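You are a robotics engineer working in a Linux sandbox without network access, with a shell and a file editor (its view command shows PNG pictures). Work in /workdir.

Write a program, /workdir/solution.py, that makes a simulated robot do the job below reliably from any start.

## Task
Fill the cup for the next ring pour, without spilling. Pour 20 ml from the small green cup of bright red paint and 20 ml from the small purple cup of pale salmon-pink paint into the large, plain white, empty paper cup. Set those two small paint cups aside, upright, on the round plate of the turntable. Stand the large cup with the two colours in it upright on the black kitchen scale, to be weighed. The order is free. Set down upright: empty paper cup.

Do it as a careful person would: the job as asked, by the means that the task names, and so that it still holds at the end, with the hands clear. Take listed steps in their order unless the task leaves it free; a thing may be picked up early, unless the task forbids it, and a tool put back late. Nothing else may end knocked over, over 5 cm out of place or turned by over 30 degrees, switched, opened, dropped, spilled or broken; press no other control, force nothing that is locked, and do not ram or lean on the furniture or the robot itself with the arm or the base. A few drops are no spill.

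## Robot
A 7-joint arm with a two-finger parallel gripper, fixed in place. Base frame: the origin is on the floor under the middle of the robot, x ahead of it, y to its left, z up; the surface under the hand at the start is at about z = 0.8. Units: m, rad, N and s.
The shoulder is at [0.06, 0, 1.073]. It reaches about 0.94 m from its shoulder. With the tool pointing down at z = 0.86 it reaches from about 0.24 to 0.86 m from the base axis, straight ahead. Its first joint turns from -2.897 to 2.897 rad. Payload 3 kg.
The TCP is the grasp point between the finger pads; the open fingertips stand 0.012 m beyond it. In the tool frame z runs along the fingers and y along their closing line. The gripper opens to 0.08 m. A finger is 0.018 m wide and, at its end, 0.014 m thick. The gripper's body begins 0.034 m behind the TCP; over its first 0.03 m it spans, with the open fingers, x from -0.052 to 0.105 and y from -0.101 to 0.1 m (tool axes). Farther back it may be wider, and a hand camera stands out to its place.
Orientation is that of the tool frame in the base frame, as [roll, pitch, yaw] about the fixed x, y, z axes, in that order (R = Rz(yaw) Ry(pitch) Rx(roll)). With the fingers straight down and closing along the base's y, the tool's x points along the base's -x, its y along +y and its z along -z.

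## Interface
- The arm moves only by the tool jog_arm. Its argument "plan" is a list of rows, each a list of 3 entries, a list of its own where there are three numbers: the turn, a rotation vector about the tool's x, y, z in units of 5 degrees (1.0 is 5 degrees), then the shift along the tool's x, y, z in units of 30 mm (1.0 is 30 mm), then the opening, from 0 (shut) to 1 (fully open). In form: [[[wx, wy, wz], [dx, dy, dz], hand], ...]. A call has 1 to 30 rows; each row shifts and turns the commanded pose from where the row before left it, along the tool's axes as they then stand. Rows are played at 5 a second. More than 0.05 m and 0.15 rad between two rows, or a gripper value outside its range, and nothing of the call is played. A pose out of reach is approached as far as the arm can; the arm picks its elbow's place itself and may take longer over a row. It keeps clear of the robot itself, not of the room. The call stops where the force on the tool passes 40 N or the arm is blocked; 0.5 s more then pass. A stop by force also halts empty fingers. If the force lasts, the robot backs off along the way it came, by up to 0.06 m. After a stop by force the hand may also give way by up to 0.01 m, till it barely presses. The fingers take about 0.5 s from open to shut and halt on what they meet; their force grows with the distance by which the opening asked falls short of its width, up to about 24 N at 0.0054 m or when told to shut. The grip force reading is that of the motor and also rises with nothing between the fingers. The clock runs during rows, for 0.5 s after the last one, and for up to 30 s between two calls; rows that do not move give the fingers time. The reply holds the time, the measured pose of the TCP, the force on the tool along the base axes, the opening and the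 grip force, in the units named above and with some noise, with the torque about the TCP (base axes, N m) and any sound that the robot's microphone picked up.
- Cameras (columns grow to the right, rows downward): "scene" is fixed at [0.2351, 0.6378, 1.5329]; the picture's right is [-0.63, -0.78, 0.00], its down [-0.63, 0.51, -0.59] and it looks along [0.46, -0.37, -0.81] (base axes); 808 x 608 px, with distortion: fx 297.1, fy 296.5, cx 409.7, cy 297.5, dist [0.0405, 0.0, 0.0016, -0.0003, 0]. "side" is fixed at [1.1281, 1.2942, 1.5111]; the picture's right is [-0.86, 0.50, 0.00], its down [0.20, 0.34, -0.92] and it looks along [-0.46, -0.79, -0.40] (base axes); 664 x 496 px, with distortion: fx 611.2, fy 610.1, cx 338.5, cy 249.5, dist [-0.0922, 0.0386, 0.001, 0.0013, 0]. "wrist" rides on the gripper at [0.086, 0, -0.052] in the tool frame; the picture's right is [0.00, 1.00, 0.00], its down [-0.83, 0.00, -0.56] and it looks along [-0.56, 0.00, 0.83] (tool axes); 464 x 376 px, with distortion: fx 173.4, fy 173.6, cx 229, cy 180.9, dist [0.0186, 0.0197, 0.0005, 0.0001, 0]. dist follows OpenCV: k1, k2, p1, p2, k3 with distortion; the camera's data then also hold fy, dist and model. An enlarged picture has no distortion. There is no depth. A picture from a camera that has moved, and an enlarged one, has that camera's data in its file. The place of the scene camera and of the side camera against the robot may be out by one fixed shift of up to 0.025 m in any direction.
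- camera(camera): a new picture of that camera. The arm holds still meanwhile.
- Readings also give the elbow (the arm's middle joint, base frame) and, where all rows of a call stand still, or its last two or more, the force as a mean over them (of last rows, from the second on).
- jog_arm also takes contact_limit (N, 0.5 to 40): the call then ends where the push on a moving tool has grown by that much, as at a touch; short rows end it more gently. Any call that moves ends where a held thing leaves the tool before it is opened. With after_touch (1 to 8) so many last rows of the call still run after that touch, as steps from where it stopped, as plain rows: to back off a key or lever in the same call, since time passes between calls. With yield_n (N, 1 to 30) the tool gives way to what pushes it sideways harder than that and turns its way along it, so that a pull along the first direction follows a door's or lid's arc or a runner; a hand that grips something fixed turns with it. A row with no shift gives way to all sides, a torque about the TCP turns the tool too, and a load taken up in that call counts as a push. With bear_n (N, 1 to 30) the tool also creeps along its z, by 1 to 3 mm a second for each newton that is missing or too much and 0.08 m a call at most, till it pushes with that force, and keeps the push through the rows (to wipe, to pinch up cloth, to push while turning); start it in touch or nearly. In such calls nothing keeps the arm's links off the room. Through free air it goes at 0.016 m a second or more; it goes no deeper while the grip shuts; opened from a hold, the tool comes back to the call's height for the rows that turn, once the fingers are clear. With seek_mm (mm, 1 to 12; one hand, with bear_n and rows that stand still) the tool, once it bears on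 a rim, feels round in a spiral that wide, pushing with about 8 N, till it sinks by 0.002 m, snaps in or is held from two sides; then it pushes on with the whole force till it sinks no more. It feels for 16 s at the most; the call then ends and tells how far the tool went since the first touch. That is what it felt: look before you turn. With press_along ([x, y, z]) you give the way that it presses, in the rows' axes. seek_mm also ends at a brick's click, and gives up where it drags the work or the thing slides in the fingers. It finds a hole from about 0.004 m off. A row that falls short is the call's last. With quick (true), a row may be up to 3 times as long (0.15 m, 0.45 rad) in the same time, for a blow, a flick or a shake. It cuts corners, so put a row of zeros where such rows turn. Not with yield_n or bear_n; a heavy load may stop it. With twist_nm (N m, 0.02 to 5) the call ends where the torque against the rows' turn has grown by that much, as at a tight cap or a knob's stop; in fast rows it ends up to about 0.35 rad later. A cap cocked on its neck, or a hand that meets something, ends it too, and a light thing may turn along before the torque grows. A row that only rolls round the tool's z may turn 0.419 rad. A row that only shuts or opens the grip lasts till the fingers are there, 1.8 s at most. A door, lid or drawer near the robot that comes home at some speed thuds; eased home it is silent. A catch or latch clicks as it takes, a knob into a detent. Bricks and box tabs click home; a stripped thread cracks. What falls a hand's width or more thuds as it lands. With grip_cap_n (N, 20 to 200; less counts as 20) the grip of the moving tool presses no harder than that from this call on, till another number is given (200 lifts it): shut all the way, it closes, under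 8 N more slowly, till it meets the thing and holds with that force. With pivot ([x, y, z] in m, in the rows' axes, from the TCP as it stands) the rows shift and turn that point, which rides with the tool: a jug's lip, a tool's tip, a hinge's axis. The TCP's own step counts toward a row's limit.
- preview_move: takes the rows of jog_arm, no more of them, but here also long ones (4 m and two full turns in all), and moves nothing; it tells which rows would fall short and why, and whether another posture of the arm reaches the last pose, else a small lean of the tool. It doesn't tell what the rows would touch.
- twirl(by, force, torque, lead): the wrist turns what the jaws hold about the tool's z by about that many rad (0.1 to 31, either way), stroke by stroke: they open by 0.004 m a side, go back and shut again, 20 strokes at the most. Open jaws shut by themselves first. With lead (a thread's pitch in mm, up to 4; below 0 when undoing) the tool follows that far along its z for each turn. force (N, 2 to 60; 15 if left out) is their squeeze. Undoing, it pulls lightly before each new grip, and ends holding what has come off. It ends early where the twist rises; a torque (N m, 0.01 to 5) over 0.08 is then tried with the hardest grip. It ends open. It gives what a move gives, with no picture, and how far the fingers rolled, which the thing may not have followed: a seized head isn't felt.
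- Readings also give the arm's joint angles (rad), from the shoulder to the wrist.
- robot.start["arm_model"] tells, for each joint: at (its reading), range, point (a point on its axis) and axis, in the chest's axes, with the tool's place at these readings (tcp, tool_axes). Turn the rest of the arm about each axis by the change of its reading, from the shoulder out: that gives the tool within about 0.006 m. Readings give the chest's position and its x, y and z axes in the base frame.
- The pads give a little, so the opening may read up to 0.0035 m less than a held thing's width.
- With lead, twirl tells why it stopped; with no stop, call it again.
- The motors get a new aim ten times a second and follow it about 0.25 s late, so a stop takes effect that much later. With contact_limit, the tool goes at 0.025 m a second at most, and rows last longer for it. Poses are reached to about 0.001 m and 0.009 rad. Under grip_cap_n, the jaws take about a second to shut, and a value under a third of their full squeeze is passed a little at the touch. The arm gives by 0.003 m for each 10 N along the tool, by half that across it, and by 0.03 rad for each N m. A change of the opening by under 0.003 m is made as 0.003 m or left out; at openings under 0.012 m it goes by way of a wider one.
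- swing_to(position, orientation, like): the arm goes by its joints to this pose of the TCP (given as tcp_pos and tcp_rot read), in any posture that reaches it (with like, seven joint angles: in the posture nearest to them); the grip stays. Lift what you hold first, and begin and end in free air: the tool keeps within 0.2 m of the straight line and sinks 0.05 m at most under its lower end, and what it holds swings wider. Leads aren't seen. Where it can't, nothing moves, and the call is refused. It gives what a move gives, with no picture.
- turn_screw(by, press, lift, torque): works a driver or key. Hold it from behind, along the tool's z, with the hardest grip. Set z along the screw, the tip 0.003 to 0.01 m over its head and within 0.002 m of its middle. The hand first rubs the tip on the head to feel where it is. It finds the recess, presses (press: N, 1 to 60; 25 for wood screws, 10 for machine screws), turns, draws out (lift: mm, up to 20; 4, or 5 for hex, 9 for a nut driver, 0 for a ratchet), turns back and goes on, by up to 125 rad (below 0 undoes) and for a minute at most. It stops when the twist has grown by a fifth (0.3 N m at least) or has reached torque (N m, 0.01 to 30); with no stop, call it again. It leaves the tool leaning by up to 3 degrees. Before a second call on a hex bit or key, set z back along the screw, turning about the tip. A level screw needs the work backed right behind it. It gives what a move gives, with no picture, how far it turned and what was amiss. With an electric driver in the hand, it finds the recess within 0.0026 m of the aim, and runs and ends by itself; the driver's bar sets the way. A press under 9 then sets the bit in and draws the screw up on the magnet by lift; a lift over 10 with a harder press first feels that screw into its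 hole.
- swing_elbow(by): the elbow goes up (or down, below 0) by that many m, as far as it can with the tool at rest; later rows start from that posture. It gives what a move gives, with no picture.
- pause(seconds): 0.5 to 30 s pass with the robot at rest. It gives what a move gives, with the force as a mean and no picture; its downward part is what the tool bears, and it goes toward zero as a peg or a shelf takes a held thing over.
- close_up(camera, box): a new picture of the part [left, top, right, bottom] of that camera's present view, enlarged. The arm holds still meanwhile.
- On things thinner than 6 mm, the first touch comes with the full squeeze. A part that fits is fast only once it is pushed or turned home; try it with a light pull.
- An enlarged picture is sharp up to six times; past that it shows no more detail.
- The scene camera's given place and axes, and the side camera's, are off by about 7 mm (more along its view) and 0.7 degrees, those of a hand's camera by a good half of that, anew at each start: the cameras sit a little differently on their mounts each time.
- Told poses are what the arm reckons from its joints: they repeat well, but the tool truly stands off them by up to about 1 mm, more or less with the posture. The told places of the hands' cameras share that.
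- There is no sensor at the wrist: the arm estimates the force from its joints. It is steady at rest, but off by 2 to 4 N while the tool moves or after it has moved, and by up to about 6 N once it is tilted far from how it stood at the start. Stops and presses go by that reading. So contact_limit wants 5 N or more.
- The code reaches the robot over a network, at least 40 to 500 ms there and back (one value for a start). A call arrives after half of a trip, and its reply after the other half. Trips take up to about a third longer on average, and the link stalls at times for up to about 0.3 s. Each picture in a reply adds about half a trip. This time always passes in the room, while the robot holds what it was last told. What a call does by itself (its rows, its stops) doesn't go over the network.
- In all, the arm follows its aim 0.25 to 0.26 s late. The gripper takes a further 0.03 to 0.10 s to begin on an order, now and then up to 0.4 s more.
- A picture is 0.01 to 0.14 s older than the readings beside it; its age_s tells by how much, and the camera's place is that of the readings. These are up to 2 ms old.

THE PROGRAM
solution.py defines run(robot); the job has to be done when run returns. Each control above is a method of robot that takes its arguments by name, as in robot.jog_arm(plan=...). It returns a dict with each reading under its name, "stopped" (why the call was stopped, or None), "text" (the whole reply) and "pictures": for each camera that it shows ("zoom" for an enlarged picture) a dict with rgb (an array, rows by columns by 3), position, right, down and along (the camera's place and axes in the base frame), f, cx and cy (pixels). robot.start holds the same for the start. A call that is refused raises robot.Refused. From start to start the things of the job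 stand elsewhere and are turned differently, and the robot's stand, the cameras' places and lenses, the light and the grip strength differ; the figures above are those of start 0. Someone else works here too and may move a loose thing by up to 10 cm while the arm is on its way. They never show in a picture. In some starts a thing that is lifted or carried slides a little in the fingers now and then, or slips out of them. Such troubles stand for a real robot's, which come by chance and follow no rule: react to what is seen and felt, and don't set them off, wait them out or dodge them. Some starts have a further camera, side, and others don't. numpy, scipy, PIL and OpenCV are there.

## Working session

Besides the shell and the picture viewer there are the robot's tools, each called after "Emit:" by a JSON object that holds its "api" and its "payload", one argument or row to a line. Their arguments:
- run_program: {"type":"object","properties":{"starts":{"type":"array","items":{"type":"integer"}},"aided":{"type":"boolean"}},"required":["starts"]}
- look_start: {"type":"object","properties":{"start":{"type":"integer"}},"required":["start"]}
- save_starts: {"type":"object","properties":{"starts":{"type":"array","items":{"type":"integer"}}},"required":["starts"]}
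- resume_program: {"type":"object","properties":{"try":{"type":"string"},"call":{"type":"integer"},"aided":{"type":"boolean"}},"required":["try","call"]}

Start 0 reads:
time_s: 0.0
tcp_pos: [0.4642, -0.0541, 1.1615]
tcp_rot: [-3.141, 0.0, -3.142]
contact_force: [0.0, 0.0, 0.0]
torque: [0.0, 0.0, 0.0]
width: 0.08
finger_force: 0.0
joint angles: [-0.112, -0.48, -0.017, 2.321, -0.009, 1.3, -0.126]
elbow: [-0.012, 0.0071, 1.3911]
chest position: [-0.0001, 0.0001, 1.0727]
chest axes: [[1.0, 0.0, 0.0], [0.0, 1.0, 0.0], [0.0, 0.0, 1.0]]
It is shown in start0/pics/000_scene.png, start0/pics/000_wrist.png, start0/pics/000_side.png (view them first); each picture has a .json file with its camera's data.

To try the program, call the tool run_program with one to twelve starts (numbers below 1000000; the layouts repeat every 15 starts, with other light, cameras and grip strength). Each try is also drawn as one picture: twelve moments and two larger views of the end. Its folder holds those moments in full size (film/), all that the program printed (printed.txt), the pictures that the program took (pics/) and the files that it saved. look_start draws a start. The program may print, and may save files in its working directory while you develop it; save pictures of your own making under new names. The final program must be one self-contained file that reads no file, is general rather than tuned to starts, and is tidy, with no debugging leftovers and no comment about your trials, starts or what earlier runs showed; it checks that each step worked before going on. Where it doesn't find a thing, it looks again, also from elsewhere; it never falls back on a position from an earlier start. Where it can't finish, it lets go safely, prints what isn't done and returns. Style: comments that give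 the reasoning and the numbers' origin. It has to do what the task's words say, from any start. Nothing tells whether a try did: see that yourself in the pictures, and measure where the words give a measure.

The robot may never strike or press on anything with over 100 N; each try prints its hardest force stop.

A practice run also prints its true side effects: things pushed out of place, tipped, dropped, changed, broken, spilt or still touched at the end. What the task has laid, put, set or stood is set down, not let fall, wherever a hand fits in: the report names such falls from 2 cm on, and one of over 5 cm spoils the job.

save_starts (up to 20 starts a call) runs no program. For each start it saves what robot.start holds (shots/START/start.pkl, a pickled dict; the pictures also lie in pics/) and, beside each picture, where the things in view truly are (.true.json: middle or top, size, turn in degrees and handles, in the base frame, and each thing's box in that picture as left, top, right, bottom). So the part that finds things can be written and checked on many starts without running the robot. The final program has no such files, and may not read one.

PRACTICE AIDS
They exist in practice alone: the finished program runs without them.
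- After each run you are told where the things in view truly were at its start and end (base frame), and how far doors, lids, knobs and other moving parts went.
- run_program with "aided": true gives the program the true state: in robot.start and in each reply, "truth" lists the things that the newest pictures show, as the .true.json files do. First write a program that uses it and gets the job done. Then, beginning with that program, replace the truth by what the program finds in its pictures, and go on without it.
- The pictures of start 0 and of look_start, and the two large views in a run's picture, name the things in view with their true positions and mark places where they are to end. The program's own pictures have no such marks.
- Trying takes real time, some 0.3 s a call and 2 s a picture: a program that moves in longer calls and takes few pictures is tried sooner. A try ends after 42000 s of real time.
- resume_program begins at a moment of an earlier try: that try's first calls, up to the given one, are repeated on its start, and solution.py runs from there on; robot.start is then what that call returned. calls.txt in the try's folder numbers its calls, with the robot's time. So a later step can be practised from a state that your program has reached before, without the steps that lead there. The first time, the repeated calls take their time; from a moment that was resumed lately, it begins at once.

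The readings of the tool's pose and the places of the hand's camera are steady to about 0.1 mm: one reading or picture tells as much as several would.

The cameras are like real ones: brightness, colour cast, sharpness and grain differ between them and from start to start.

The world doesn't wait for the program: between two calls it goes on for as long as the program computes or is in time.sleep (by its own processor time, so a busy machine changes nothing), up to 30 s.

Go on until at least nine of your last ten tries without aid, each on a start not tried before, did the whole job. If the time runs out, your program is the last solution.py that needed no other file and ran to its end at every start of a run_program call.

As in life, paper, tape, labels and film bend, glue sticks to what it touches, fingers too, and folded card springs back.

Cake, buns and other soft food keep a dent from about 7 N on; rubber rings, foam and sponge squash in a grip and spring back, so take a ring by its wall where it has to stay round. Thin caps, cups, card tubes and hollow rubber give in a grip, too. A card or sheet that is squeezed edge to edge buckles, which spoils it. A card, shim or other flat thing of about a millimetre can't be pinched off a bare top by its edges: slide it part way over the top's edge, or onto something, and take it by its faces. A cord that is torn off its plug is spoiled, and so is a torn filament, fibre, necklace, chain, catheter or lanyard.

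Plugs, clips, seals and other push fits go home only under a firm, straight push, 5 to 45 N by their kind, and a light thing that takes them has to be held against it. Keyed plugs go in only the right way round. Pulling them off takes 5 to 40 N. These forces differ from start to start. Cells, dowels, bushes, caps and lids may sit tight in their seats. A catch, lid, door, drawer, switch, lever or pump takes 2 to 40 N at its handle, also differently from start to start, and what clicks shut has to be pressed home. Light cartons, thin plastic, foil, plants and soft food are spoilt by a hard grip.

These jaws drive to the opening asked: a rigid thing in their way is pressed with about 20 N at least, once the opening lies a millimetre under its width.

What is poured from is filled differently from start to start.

```bash
cd /workdir; ls -laR . | head -50; cat start0/pics/*.json; nproc; free -g; python3 -c "import numpy, scipy, cv2, PIL; print(numpy.__version__, scipy.__version__, cv2.__version__, PIL.__version__)"; pip list 2>/dev/null
```

```text
.:
total 16
drwxr-xr-x  4 agent agent 4096 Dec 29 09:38 .
drwxr-xr-x 22 root  root  4096 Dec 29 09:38 ..
drwxr-xr-x  2 agent agent 4096 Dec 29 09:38 pics
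drwxr-xr-x  3 agent agent 4096 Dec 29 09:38 start0

./pics:
total 8
drwxr-xr-x 2 agent agent 4096 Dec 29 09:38 .
drwxr-xr-x 4 agent agent 4096 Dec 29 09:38 ..

./start0:
total 12
drwxr-xr-x 3 agent agent 4096 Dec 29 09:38 .
drwxr-xr-x 4 agent agent 4096 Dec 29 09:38 ..
drwxr-xr-x 2 agent agent 4096 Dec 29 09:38 pics

./start0/pics:
total 1404
drwxr-xr-x 2 agent agent   4096 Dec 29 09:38 .
drwxr-xr-x 3 agent agent   4096 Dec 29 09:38 ..
-rw-r--r-- 1 agent agent    273 Jan  1  1970 000_scene.json
-rw-r--r-- 1 agent agent 682525 Jan  1  1970 000_scene.png
-rw-r--r-- 1 agent agent    275 Jan  1  1970 000_side.json
-rw-r--r-- 1 agent agent 475633 Jan  1  1970 000_side.png
-rw-r--r-- 1 agent agent    272 Jan  1  1970 000_wrist.json
-rw-r--r-- 1 agent agent 253938 Jan  1  1970 000_wrist.png
{"position": [0.2351, 0.6378, 1.5329], "right": [-0.6287, -0.7776, 0.0], "down": [-0.6295, 0.509, -0.5871], "along": [0.4565, -0.3691, -0.8095], "f": 297.1, "cx": 409.7, "cy": 297.5, "fy": 296.5, "dist": [0.0405, 0.0, 0.0016, -0.0003, 0], "model": "radial", "age_s": 0.105}{"position": [1.1281, 1.2942, 1.5111], "right": [-0.8632, 0.5049, 0.0], "down": [0.2001, 0.3421, -0.9181], "along": [-0.4636, -0.7925, -0.3963], "f": 611.2, "cx": 338.5, "cy": 249.5, "fy": 610.1, "dist": [-0.0922, 0.0386, 0.001, 0.0013, 0], "model": "radial", "age_s": 0.124}{"position": [0.3782, -0.0531, 1.2136], "right": [-0.0016, 1.0, 0.0002], "down": [0.8267, 0.0012, 0.5626], "along": [0.5626, 0.001, -0.8267], "f": 173.4, "cx": 229.0, "cy": 180.9, "fy": 173.6, "dist": [0.0186, 0.0197, 0.0005, 0.0001, 0], "model": "radial", "age_s": 0.125}2
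               total        used        free      shared  buff/cache   available
Mem:               3           0           3           0           0           3
Swap:              0           0           0
2.3.5 1.16.1 4.12.0 12.3.0
```

View /workdir/start0/pics/000_scene.png

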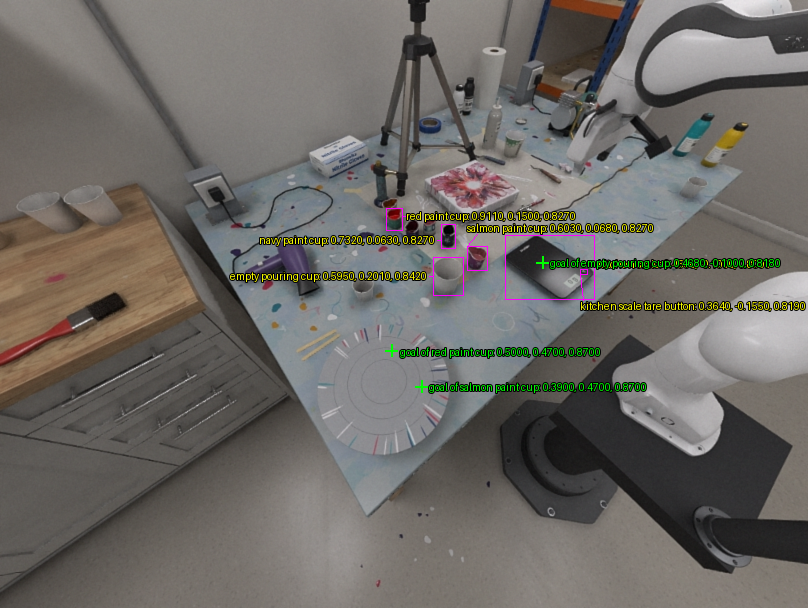

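View /workdir/start0/pics/000_wrist.png

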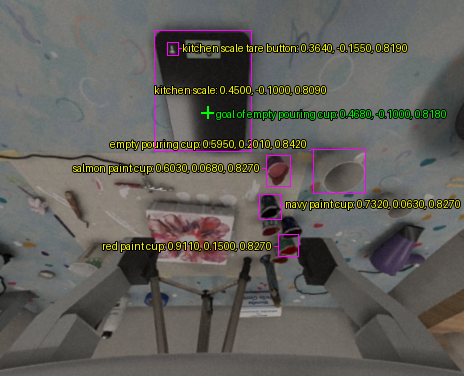

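View /workdir/start0/pics/000_side.png

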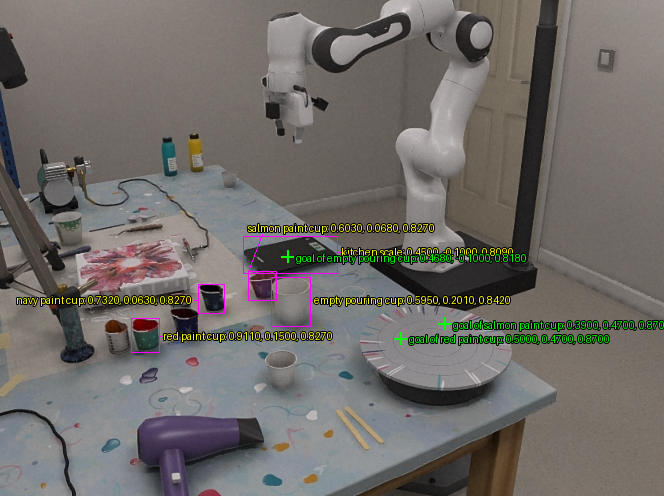

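Emit:
{"api": "save_starts", "payload": {
  "starts": [0,1,2,3,4,5,6,7,8,9,10,11,12,13,14,15,16,17,18,19]
}}

```text
shots/0: start.pkl, pics/000_scene.true.json, pics/000_wrist.true.json, pics/000_side.true.json
shots/1: start.pkl, pics/000_scene.true.json, pics/000_wrist.true.json, pics/000_side.true.json
shots/2: start.pkl, pics/000_scene.true.json, pics/000_wrist.true.json, pics/000_side.true.json
shots/3: start.pkl, pics/000_scene.true.json, pics/000_wrist.true.json, pics/000_side.true.json
shots/4: start.pkl, pics/000_scene.true.json, pics/000_wrist.true.json, pics/000_side.true.json
shots/5: start.pkl, pics/000_scene.true.json, pics/000_wrist.true.json, pics/000_side.true.json
shots/6: start.pkl, pics/000_scene.true.json, pics/000_wrist.true.json, pics/000_side.true.json
shots/7: start.pkl, pics/000_scene.true.json, pics/000_wrist.true.json, pics/000_side.true.json
shots/8: start.pkl, pics/000_scene.true.json, pics/000_wrist.true.json, pics/000_side.true.json
shots/9: start.pkl, pics/000_scene.true.json, pics/000_wrist.true.json, pics/000_side.true.json
shots/10: start.pkl, pics/000_scene.true.json, pics/000_wrist.true.json, pics/000_side.true.json
shots/11: start.pkl, pics/000_scene.true.json, pics/000_wrist.true.json, pics/000_side.true.json
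shots/12: start.pkl, pics/000_scene.true.json, pics/000_wrist.true.json, pics/000_side.true.json
shots/13: start.pkl, pics/000_scene.true.json, pics/000_wrist.true.json, pics/000_side.true.json
shots/14: start.pkl, pics/000_scene.true.json, pics/000_wrist.true.json, pics/000_side.true.json
shots/15: start.pkl, pics/000_scene.true.json, pics/000_wrist.true.json, pics/000_side.true.json
shots/16: start.pkl, pics/000_scene.true.json, pics/000_wrist.true.json, pics/000_side.true.json
shots/17: start.pkl, pics/000_scene.true.json, pics/000_wrist.true.json, pics/000_side.true.json
shots/18: start.pkl, pics/000_scene.true.json, pics/000_wrist.true.json, pics/000_side.true.json
shots/19: start.pkl, pics/000_scene.true.json, pics/000_wrist.true.json, pics/000_side.true.json
```

```bash
cd /workdir; ls shots/0 shots/0/pics; cat shots/0/pics/000_scene.true.json; echo; python3 -c "
import pickle
s=pickle.load(open('shots/0/start.pkl','rb'))
for k,v in s.items():
    if k=='pictures':
        for c,p in v.items(): print(c,{a:(b if a!='rgb' else b.shape) for a,b in p.items()})
    else: print(k,repr(v))
"
```

```text
shots/0:
pics
start.pkl

shots/0/pics:
000_scene.json
000_scene.png
000_scene.true.json
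000_side.json
000_side.png
000_side.true.json
000_wrist.json
000_wrist.png
000_wrist.true.json
{"time_s": 0.0, "things": [{"name": "red paint cup", "centre": [0.911, 0.15, 0.827], "size": [0.059, 0.054, 0.054], "yaw": -90.0, "tilt": 0, "foot_top_z": [0.8, 0.854], "box": [386, 208, 402, 230]}, {"name": "empty pouring cup", "centre": [0.595, 0.201, 0.842], "size": [0.083, 0.081, 0.084], "yaw": 87.0, "tilt": 0, "foot_top_z": [0.8, 0.884], "box": [433, 257, 463, 295]}, {"name": "turntable plate", "top": [0.45, 0.53, 0.87], "size": [0.27, 0.27], "yaw": -90.0}, {"name": "salmon paint cup", "centre": [0.603, 0.068, 0.827], "size": [0.05, 0.058, 0.054], "yaw": -59.0, "tilt": 0, "foot_top_z": [0.8, 0.854], "box": [467, 246, 487, 270]}, {"name": "kitchen scale pan", "top": [0.468, -0.1, 0.818], "size": [0.146, 0.14], "yaw": -90.0}, {"name": "kitchen scale", "centre": [0.45, -0.1, 0.809], "size": [0.17, 0.22, 0.018], "yaw": -90.0, "tilt": 0, "foot_top_z": [0.8, 0.818], "box": [505, 235, 594, 299]}, {"name": "kitchen scale tare button", "centre": [0.364, -0.155, 0.819], "handles": [[0.364, -0.155, 0.821]], "moves": "slides", "axis": [0.0, 0.0, -1.0], "now": -0.0, "shut_open": [0.0, 0.002], "box": [580, 269, 587, 274]}, {"name": "navy paint cup", "centre": [0.732, 0.063, 0.827], "size": [0.053, 0.051, 0.054], "yaw": -90.0, "tilt": 0, "foot_top_z": [0.8, 0.854], "box": [441, 224, 455, 248]}]}
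stopped None
text 'time_s: 0.0\ntcp_pos: [0.4642, -0.0541, 1.1615]\ntcp_rot: [-3.141, 0.0, -3.142]\ncontact_force: [0.0, 0.0, 0.0]\ntorque: [0.0, 0.0, 0.0]\nwidth: 0.08\nfinger_force: 0.0\njoint angles: [-0.112, -0.48, -0.017, 2.321, -0.009, 1.3, -0.126]\nelbow: [-0.012, 0.0071, 1.3911]\nchest position: [-0.0001, 0.0001, 1.0727]\nchest axes: [[1.0, 0.0, 0.0], [0.0, 1.0, 0.0], [0.0, 0.0, 1.0]]'
time_s 0.0
tcp_pos [0.4642, -0.0541, 1.1615]
tcp_rot [-3.141, 0.0, -3.142]
contact_force [0.0, 0.0, 0.0]
torque [0.0, 0.0, 0.0]
width 0.08
finger_force 0.0
joint angles [-0.112, -0.48, -0.017, 2.321, -0.009, 1.3, -0.126]
elbow [-0.012, 0.0071, 1.3911]
chest position [-0.0001, 0.0001, 1.0727]
chest axes [[1.0, 0.0, 0.0], [0.0, 1.0, 0.0], [0.0, 0.0, 1.0]]
scene {'position': array([0.2351, 0.6378, 1.5329]), 'right': array([-0.6287, -0.7776,  0.    ]), 'down': array([-0.6295,  0.509 , -0.5871]), 'along': array([ 0.4565, -0.3691, -0.8095]), 'f': 297.1, 'cx': 409.7, 'cy': 297.5, 'fy': 296.5, 'dist': array([ 0.0405,  0.    ,  0.0016, -0.0003,  0.    ]), 'model': 'radial', 'age_s': 0.105, 'rgb': (608, 808, 3)}
wrist {'position': array([ 0.3782, -0.0531,  1.2136]), 'right': array([-1.6e-03,  1.0e+00,  2.0e-04]), 'down': array([0.8267, 0.0012, 0.5626]), 'along': array([ 0.5626,  0.001 , -0.8267]), 'f': 173.4, 'cx': 229.0, 'cy': 180.9, 'fy': 173.6, 'dist': array([0.0186, 0.0197, 0.0005, 0.0001, 0.    ]), 'model': 'radial', 'age_s': 0.125, 'rgb': (376, 464, 3)}
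side {'position': array([1.1281, 1.2942, 1.5111]), 'right': array([-0.8632,  0.5049,  0.    ]), 'down': array([ 0.2001,  0.3421, -0.9181]), 'along': array([-0.4636, -0.7925, -0.3963]), 'f': 611.2, 'cx': 338.5, 'cy': 249.5, 'fy': 610.1, 'dist': array([-0.0922,  0.0386,  0.001 ,  0.0013,  0.    ]), 'model': 'radial', 'age_s': 0.124, 'rgb': (496, 664, 3)}
arm_model {'at': [-0.11153, -0.47944, -0.01798, 2.32059, -0.0082, 1.29992, -0.12584], 'range': [[-2.86234, 2.86234], [-1.72788, 1.72788], [-2.86234, 2.86234], [0.10472, 3.03687], [-2.86234, 2.86234], [-0.57596, 3.12414], [-3.64774, 2.07694]], 'point': [[0.06, 0.0, 0.0], [0.06, 0.0, 0.0], [-0.0849, 0.0162, 0.2804], [-0.0123, 0.0066, 0.3184], [0.3766, -0.043, 0.2954], [0.3766, -0.043, 0.2954], [0.464, -0.054, 0.1884]], 'axis': [[0.0, 0.0, 1.0], [0.1113, 0.9938, 0.0], [-0.4584, 0.0513, 0.8872], [0.1271, 0.9919, 0.0083], [0.9561, -0.1203, -0.2671], [0.1249, 0.9922, 0.0003], [0.0006, 0.0003, -1.0]], 'slides': [False, False, False, False, False, False, False], 'tcp': [0.4641, -0.054, 0.0884], 'tool_axes': [[-1.0, -0.0007, -0.0006], [-0.0007, 1.0, 0.0003], [0.0006, 0.0003, -1.0]]}
```

```bash
cd /workdir; python3 -c "
import pickle,json
import numpy as np
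np.set_printoptions(precision=3,suppress=True)
for i in range(20):
    s=pickle.load(open(f'shots/{i}/start.pkl','rb'))
    print('==',i,s['tcp_pos'],s['tcp_rot'],s['chest position'],list(s['pictures']),[ (p['rgb'].shape[:2],p['f']) for p in s['pictures'].values()], s['pictures']['scene']['position'])
    T={}
    for c in s['pictures']:
        for t in json.load(open(f'shots/{i}/pics/000_{c}.true.json'))['things']: T[t['name']]=t
    for n in sorted(T):
        t=T[n]; print('   ',n,t.get('centre',t.get('top')),t.get('size'),t.get('yaw'))
"
```

```text
== 0 [0.4642, -0.0541, 1.1615] [-3.141, 0.0, -3.142] [-0.0001, 0.0001, 1.0727] ['scene', 'wrist', 'side'] [((608, 808), 297.1), ((376, 464), 173.4), ((496, 664), 611.2)] [0.235 0.638 1.533]
    empty pouring cup [0.595, 0.201, 0.842] [0.083, 0.081, 0.084] 87.0
    kitchen scale [0.45, -0.1, 0.809] [0.17, 0.22, 0.018] -90.0
    kitchen scale pan [0.468, -0.1, 0.818] [0.146, 0.14] -90.0
    kitchen scale tare button [0.364, -0.155, 0.819] None None
    navy paint cup [0.732, 0.063, 0.827] [0.053, 0.051, 0.054] -90.0
    red paint cup [0.911, 0.15, 0.827] [0.059, 0.054, 0.054] -90.0
    salmon paint cup [0.603, 0.068, 0.827] [0.05, 0.058, 0.054] -59.0
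    turntable plate [0.45, 0.53, 0.87] [0.27, 0.27] -90.0
== 1 [0.3855, 0.1241, 1.1155] [3.14, 0.002, -3.141] [0.0, 0.0002, 1.073] ['scene', 'wrist', 'side'] [((608, 808), 315.2), ((376, 464), 173.4), ((496, 664), 472.7)] [ 0.214 -0.624  1.381]
    empty pouring cup [0.476, 0.355, 0.842] [0.083, 0.081, 0.084] -65.0
    kitchen scale [0.35, 0.0, 0.809] [0.17, 0.22, 0.018] -90.0
    kitchen scale pan [0.368, 0.0, 0.818] [0.146, 0.14] -90.0
    kitchen scale tare button [0.264, -0.055, 0.819] None None
    navy paint cup [0.632, 0.163, 0.827] [0.053, 0.051, 0.054] -90.0
    red paint cup [0.812, 0.25, 0.827] [0.059, 0.054, 0.054] -90.0
    rose paint cup [0.711, 0.176, 0.827] [0.054, 0.048, 0.054] -90.0
    salmon paint cup [0.556, 0.177, 0.827] [0.05, 0.058, 0.054] 157.0
    turntable plate [0.35, 0.63, 0.87] [0.27, 0.27] -90.0
== 2 [0.4468, 0.1763, 1.1149] [-3.141, 0.0, 3.141] [-0.0, 0.0003, 1.0731] ['scene', 'wrist', 'side'] [((608, 808), 395.4), ((376, 464), 173.4), ((496, 664), 611.2)] [ 0.404 -0.475  1.379]
    empty pouring cup [0.461, 0.149, 0.842] [0.083, 0.081, 0.084] 162.0
    kitchen scale [0.4, 0.0, 0.809] [0.17, 0.22, 0.018] -90.0
    kitchen scale pan [0.418, 0.0, 0.818] [0.146, 0.14] -90.0
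    kitchen scale tare button [0.314, -0.055, 0.819] None None
    magenta paint cup [0.774, 0.244, 0.827] [0.056, 0.051, 0.054] -90.0
    navy paint cup [0.682, 0.163, 0.827] [0.053, 0.051, 0.054] -90.0
    red paint cup [0.844, 0.209, 0.827] [0.059, 0.054, 0.054] -7.0
    rose paint cup [0.761, 0.176, 0.827] [0.054, 0.048, 0.054] -90.0
    salmon paint cup [0.591, 0.173, 0.827] [0.05, 0.058, 0.054] -140.0
    turntable plate [0.4, 0.63, 0.87] [0.27, 0.27] -90.0
== 3 [0.2573, 0.3935, 1.1724] [-3.142, 0.0, -3.142] [0.0001, 0.0002, 1.073] ['scene', 'wrist', 'side'] [((608, 808), 327.8), ((376, 464), 173.4), ((496, 664), 452.4)] [0.403 0.499 1.527]
    empty pouring cup [0.421, 0.206, 0.842] [0.083, 0.081, 0.084] 160.0
    kitchen scale pan [0.418, -0.05, 0.818] [0.146, 0.14] -90.0
    red paint cup [0.861, 0.2, 0.827] [0.059, 0.054, 0.054] -90.0
    salmon paint cup [0.606, 0.032, 0.827] [0.05, 0.058, 0.054] -90.0
    turntable [0.4, 0.58, 0.866] None None
    turntable base [0.4, 0.58, 0.826] [0.214, 0.214, 0.052] -90.0
    turntable plate [0.4, 0.58, 0.87] [0.27, 0.27] -90.0
== 4 [0.2237, 0.5131, 1.2158] [3.141, 0.0, 3.14] [0.0002, 0.0002, 1.0731] ['scene', 'wrist', 'side'] [((608, 808), 300.4), ((376, 464), 173.4), ((496, 664), 456.4)] [0.394 0.493 1.528]
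    empty pouring cup [0.341, 0.28, 0.842] [0.083, 0.081, 0.084] -73.0
    kitchen scale pan [0.468, 0.0, 0.818] [0.146, 0.14] -90.0
    red paint cup [0.893, 0.159, 0.827] [0.059, 0.054, 0.054] -112.0
    salmon paint cup [0.656, 0.232, 0.827] [0.05, 0.058, 0.054] -93.0
    turntable [0.45, 0.63, 0.866] None None
    turntable plate [0.45, 0.63, 0.87] [0.27, 0.27] -90.0
== 5 [0.4759, 0.094, 1.2075] [-3.141, 0.0, 3.141] [-0.0, 0.0002, 1.073] ['scene', 'wrist', 'side'] [((608, 808), 300.9), ((376, 464), 173.4), ((496, 664), 544.4)] [0.227 0.633 1.532]
    empty pouring cup [0.466, 0.198, 0.842] [0.083, 0.081, 0.084] -151.0
    kitchen scale [0.4, -0.1, 0.809] [0.17, 0.22, 0.018] -90.0
    kitchen scale pan [0.418, -0.1, 0.818] [0.146, 0.14] -90.0
    navy paint cup [0.682, 0.063, 0.827] [0.053, 0.051, 0.054] -90.0
    red paint cup [0.846, 0.129, 0.827] [0.059, 0.054, 0.054] -11.0
    salmon paint cup [0.635, -0.086, 0.827] [0.05, 0.058, 0.054] -172.0
    turntable plate [0.4, 0.53, 0.87] [0.27, 0.27] -90.0
== 6 [0.4432, 0.1594, 1.1954] [3.142, 0.0, 3.142] [-0.0001, 0.0001, 1.0731] ['scene', 'wrist', 'side'] [((608, 808), 409.2), ((376, 464), 173.4), ((496, 664), 496.7)] [ 0.235 -0.485  1.534]
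    empty pouring cup [0.325, -0.049, 0.842] [0.083, 0.081, 0.084] 1.0
    kitchen scale pan [0.26, -0.26, 0.818] [0.146, 0.14] -135.0
    red paint cup [0.613, -0.261, 0.827] [0.059, 0.054, 0.054] -141.0
    salmon paint cup [0.429, -0.356, 0.827] [0.05, 0.058, 0.054] -130.0
    turntable [0.693, 0.198, 0.866] None None
    turntable plate [0.693, 0.198, 0.87] [0.27, 0.27] -135.0
== 7 [0.3937, 0.3114, 1.1574] [-3.142, -0.004, 3.14] [-0.0001, -0.0, 1.0731] ['scene', 'wrist', 'side'] [((608, 808), 417.4), ((376, 464), 173.4), ((496, 664), 460.9)] [ 0.234 -0.477  1.381]
    empty pouring cup [0.29, 0.204, 0.842] [0.083, 0.081, 0.084] -72.0
    kitchen scale pan [0.418, -0.05, 0.818] [0.146, 0.14] -90.0
    red paint cup [0.864, 0.082, 0.827] [0.059, 0.054, 0.054] 178.0
    salmon paint cup [0.57, 0.101, 0.827] [0.05, 0.058, 0.054] -62.0
    turntable [0.4, 0.58, 0.866] None None
    turntable base [0.4, 0.58, 0.826] [0.214, 0.214, 0.052] -90.0
    turntable plate [0.4, 0.58, 0.87] [0.27, 0.27] -90.0
== 8 [0.2583, 0.442, 1.1854] [-3.141, 0.0, -3.139] [0.0001, 0.0, 1.0731] ['scene', 'wrist', 'side'] [((608, 808), 372.3), ((376, 464), 173.4), ((496, 664), 519.1)] [0.4   0.639 1.528]
    empty pouring cup [0.574, 0.31, 0.842] [0.083, 0.081, 0.084] 153.0
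    kitchen scale pan [0.418, -0.05, 0.818] [0.146, 0.14] -90.0
    red paint cup [0.846, 0.121, 0.827] [0.059, 0.054, 0.054] -173.0
    salmon paint cup [0.784, 0.052, 0.827] [0.05, 0.058, 0.054] 91.0
    turntable [0.4, 0.58, 0.866] None None
    turntable base [0.4, 0.58, 0.826] [0.214, 0.214, 0.052] -90.0
    turntable plate [0.4, 0.58, 0.87] [0.27, 0.27] -90.0
== 9 [0.1778, 0.4761, 1.1628] [-3.141, 0.0, 3.141] [0.0002, 0.0001, 1.073] ['scene', 'wrist', 'side'] [((608, 808), 410.6), ((376, 464), 173.4), ((496, 664), 467.4)] [ 0.409 -0.625  1.54 ]
    empty pouring cup [0.261, 0.345, 0.842] [0.083, 0.081, 0.084] 16.0
    kitchen scale pan [0.368, 0.0, 0.818] [0.146, 0.14] -90.0
    red paint cup [0.791, 0.15, 0.827] [0.059, 0.054, 0.054] 154.0
    salmon paint cup [0.541, 0.041, 0.827] [0.05, 0.058, 0.054] -159.0
    turntable [0.35, 0.63, 0.866] None None
    turntable base [0.35, 0.63, 0.826] [0.214, 0.214, 0.052] -90.0
    turntable plate [0.35, 0.63, 0.87] [0.27, 0.27] -90.0
== 10 [0.2859, 0.2811, 1.1628] [3.141, 0.0, -3.141] [-0.0003, 0.0001, 1.073] ['scene', 'wrist', 'side'] [((608, 808), 327.6), ((376, 464), 173.4), ((496, 664), 450.8)] [ 0.391 -0.481  1.534]
    empty pouring cup [0.631, 0.309, 0.842] [0.083, 0.081, 0.084] 107.0
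    kitchen scale pan [0.368, -0.05, 0.818] [0.146, 0.14] -90.0
    red paint cup [0.81, 0.068, 0.827] [0.059, 0.054, 0.054] -108.0
    salmon paint cup [0.549, 0.137, 0.827] [0.05, 0.058, 0.054] -156.0
    turntable [0.35, 0.58, 0.866] None None
    turntable plate [0.35, 0.58, 0.87] [0.27, 0.27] -90.0
== 11 [0.5188, 0.2065, 1.1531] [3.142, 0.0, 3.141] [0.0, 0.0, 1.0729] ['scene', 'wrist', 'side'] [((608, 808), 332.6), ((376, 464), 173.4), ((496, 664), 450.5)] [ 0.399 -0.626  1.537]
    empty pouring cup [0.245, 0.301, 0.842] [0.083, 0.081, 0.084] -80.0
    kitchen scale pan [0.368, -0.1, 0.818] [0.146, 0.14] -90.0
    magenta paint cup [0.724, 0.144, 0.827] [0.056, 0.051, 0.054] -90.0
    navy paint cup [0.632, 0.063, 0.827] [0.053, 0.051, 0.054] -90.0
    red paint cup [0.811, 0.15, 0.827] [0.059, 0.054, 0.054] -90.0
    rose paint cup [0.711, 0.076, 0.827] [0.054, 0.048, 0.054] -90.0
    salmon paint cup [0.524, 0.026, 0.827] [0.05, 0.058, 0.054] 175.0
    small empty cup [0.62, 0.41, 0.827] [0.058, 0.057, 0.054] -90.0
    turntable plate [0.35, 0.53, 0.87] [0.27, 0.27] -90.0
== 12 [0.4153, 0.1573, 1.1884] [-3.142, 0.0, -3.141] [0.0003, 0.0001, 1.0729] ['scene', 'wrist', 'side'] [((608, 808), 298.4), ((376, 464), 173.4), ((496, 664), 499.0)] [ 0.403 -0.473  1.381]
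    empty pouring cup [0.425, 0.44, 0.842] [0.083, 0.081, 0.084] 108.0
    kitchen scale [0.35, 0.0, 0.809] [0.17, 0.22, 0.018] -90.0
    kitchen scale pan [0.368, 0.0, 0.818] [0.146, 0.14] -90.0
    navy paint cup [0.632, 0.163, 0.827] [0.053, 0.051, 0.054] -90.0
    red paint cup [0.786, 0.168, 0.827] [0.059, 0.054, 0.054] 9.0
    salmon paint cup [0.529, 0.143, 0.827] [0.05, 0.058, 0.054] -117.0
    turntable plate [0.35, 0.63, 0.87] [0.27, 0.27] -90.0
== 13 [0.4944, -0.0525, 1.1711] [3.141, 0.0, -3.142] [0.0001, 0.0002, 1.073] ['scene', 'wrist', 'side'] [((608, 808), 309.5), ((376, 464), 173.4), ((496, 664), 517.8)] [0.23  0.634 1.532]
    airbrush [0.61, -0.241, 0.806] [0.161, 0.048, 0.013] 82.0
    airbrush trigger [0.643, -0.234, 0.807] None None
    empty pouring cup [0.5, 0.276, 0.842] [0.083, 0.081, 0.084] 158.0
    kitchen scale [0.4, -0.05, 0.809] [0.17, 0.22, 0.018] -90.0
    kitchen scale pan [0.418, -0.05, 0.818] [0.146, 0.14] -90.0
    kitchen scale tare button [0.314, -0.105, 0.819] None None
    navy paint cup [0.682, 0.113, 0.827] [0.053, 0.051, 0.054] -90.0
    red paint cup [0.847, 0.067, 0.827] [0.059, 0.054, 0.054] -129.0
    salmon paint cup [0.557, -0.031, 0.827] [0.05, 0.058, 0.054] -170.0
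    turntable plate [0.4, 0.58, 0.87] [0.27, 0.27] -90.0
== 14 [0.4102, 0.082, 1.216] [-3.142, 0.0, 3.142] [0.0, -0.0001, 1.0728] ['scene', 'wrist', 'side'] [((608, 808), 316.4), ((376, 464), 173.4), ((496, 664), 493.7)] [0.395 0.633 1.532]
    empty pouring cup [0.447, 0.229, 0.842] [0.083, 0.081, 0.084] -144.0
    kitchen scale [0.35, -0.05, 0.809] [0.17, 0.22, 0.018] -90.0
    kitchen scale pan [0.368, -0.05, 0.818] [0.146, 0.14] -90.0
    red paint cup [0.812, 0.2, 0.827] [0.059, 0.054, 0.054] -90.0
    salmon paint cup [0.711, 0.056, 0.827] [0.05, 0.058, 0.054] -92.0
    turntable plate [0.35, 0.58, 0.87] [0.27, 0.27] -90.0
== 15 [0.4388, -0.0568, 1.1999] [-3.141, 0.0, 3.141] [-0.0, -0.0, 1.0729] ['scene', 'wrist', 'side'] [((608, 808), 400.8), ((376, 464), 173.4), ((496, 664), 517.7)] [ 0.055 -0.622  1.543]
    empty pouring cup [0.595, 0.201, 0.842] [0.083, 0.081, 0.084] 87.0
    kitchen scale [0.45, -0.1, 0.809] [0.17, 0.22, 0.018] -90.0
    kitchen scale pan [0.468, -0.1, 0.818] [0.146, 0.14] -90.0
    kitchen scale tare button [0.364, -0.155, 0.819] None None
    red paint cup [0.911, 0.15, 0.827] [0.059, 0.054, 0.054] -90.0
    salmon paint cup [0.603, 0.068, 0.827] [0.05, 0.058, 0.054] -59.0
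    turntable plate [0.45, 0.53, 0.87] [0.27, 0.27] -90.0
== 16 [0.2633, 0.4611, 1.2153] [3.141, 0.0, 3.142] [-0.0001, 0.0, 1.0729] ['scene', 'wrist', 'side'] [((608, 808), 391.9), ((376, 464), 173.4), ((496, 664), 501.8)] [0.397 0.642 1.528]
    empty pouring cup [0.476, 0.355, 0.842] [0.083, 0.081, 0.084] -65.0
    kitchen scale pan [0.368, 0.0, 0.818] [0.146, 0.14] -90.0
    red paint cup [0.811, 0.25, 0.827] [0.059, 0.054, 0.054] -90.0
    salmon paint cup [0.556, 0.177, 0.827] [0.05, 0.058, 0.054] 157.0
    turntable [0.35, 0.63, 0.866] None None
    turntable base [0.35, 0.63, 0.826] [0.214, 0.214, 0.052] -90.0
    turntable plate [0.35, 0.63, 0.87] [0.27, 0.27] -90.0
== 17 [0.5181, -0.0708, 1.1533] [-3.14, 0.0, -3.141] [-0.0001, 0.0001, 1.0729] ['scene', 'wrist', 'side'] [((608, 808), 324.7), ((376, 464), 173.4), ((496, 664), 462.1)] [ 0.071 -0.482  1.542]
    airbrush [0.61, -0.191, 0.806] [0.161, 0.048, 0.013] 82.0
    airbrush trigger [0.643, -0.185, 0.807] None None
    empty pouring cup [0.461, 0.149, 0.842] [0.083, 0.081, 0.084] 162.0
    kitchen scale [0.4, 0.0, 0.809] [0.17, 0.22, 0.018] -90.0
    kitchen scale pan [0.418, 0.0, 0.818] [0.146, 0.14] -90.0
    kitchen scale tare button [0.314, -0.055, 0.819] None None
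    navy paint cup [0.682, 0.163, 0.827] [0.053, 0.051, 0.054] -90.0
    red paint cup [0.844, 0.209, 0.827] [0.059, 0.054, 0.054] -7.0
    salmon paint cup [0.591, 0.173, 0.827] [0.05, 0.058, 0.054] -140.0
    turntable plate [0.4, 0.63, 0.87] [0.27, 0.27] -90.0
    wet painting [0.818, -0.079, 0.826] [0.254, 0.254, 0.051] -96.0
== 18 [0.4974, -0.1455, 1.1811] [3.141, 0.0, 3.141] [-0.0001, -0.0, 1.0731] ['scene', 'wrist', 'side'] [((608, 808), 297.6), ((376, 464), 173.4), ((496, 664), 472.6)] [ 0.061 -0.484  1.533]
    airbrush [0.61, -0.241, 0.806] [0.161, 0.048, 0.013] 82.0
    empty pouring cup [0.421, 0.206, 0.842] [0.083, 0.081, 0.084] 160.0
    kitchen scale [0.4, -0.05, 0.809] [0.17, 0.22, 0.018] -90.0
    kitchen scale pan [0.418, -0.05, 0.818] [0.146, 0.14] -90.0
    kitchen scale tare button [0.314, -0.105, 0.819] None None
    red paint cup [0.861, 0.2, 0.827] [0.059, 0.054, 0.054] -90.0
    salmon paint cup [0.606, 0.032, 0.827] [0.05, 0.058, 0.054] -90.0
    turntable plate [0.4, 0.58, 0.87] [0.27, 0.27] -90.0
== 19 [0.3572, 0.3294, 1.1238] [-3.141, 0.0, -3.141] [0.0, -0.0002, 1.073] ['scene', 'wrist', 'side'] [((608, 808), 406.7), ((376, 464), 173.4), ((496, 664), 490.4)] [ 0.228 -0.472  1.543]
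    empty pouring cup [0.341, 0.28, 0.842] [0.083, 0.081, 0.084] -73.0
    kitchen scale pan [0.468, 0.0, 0.818] [0.146, 0.14] -90.0
    red paint cup [0.893, 0.159, 0.827] [0.059, 0.054, 0.054] -112.0
    salmon paint cup [0.656, 0.232, 0.827] [0.05, 0.058, 0.054] -93.0
    turntable [0.45, 0.63, 0.866] None None
    turntable base [0.45, 0.63, 0.826] [0.214, 0.214, 0.052] -90.0
    turntable plate [0.45, 0.63, 0.87] [0.27, 0.27] -90.0
```

```bash
cd /workdir; mkdir -p v; python3 -c "
import pickle,json,cv2
import numpy as np
for cam in ['scene','side','wrist']:
  ims=[]
  for i in range(20):
    s=pickle.load(open(f'shots/{i}/start.pkl','rb'))
    im=np.ascontiguousarray(s['pictures'][cam]['rgb'][:,:,::-1])
    cv2.putText(im,str(i),(10,30),0,1,(0,255,255),2)
    ims.append(im)
  if cam=='wrist':
    cv2.imwrite(f'v/{cam}_0.png',np.vstack([np.hstack(ims[r*4:r*4+4]) for r in range(4)]))
  else:
   for k in range(0,20,4):
    cv2.imwrite(f'v/{cam}_{k//4}.png',np.vstack([np.hstack(ims[k:k+2]),np.hstack(ims[k+2:k+4])]))
"
```

```text
(no output)
```

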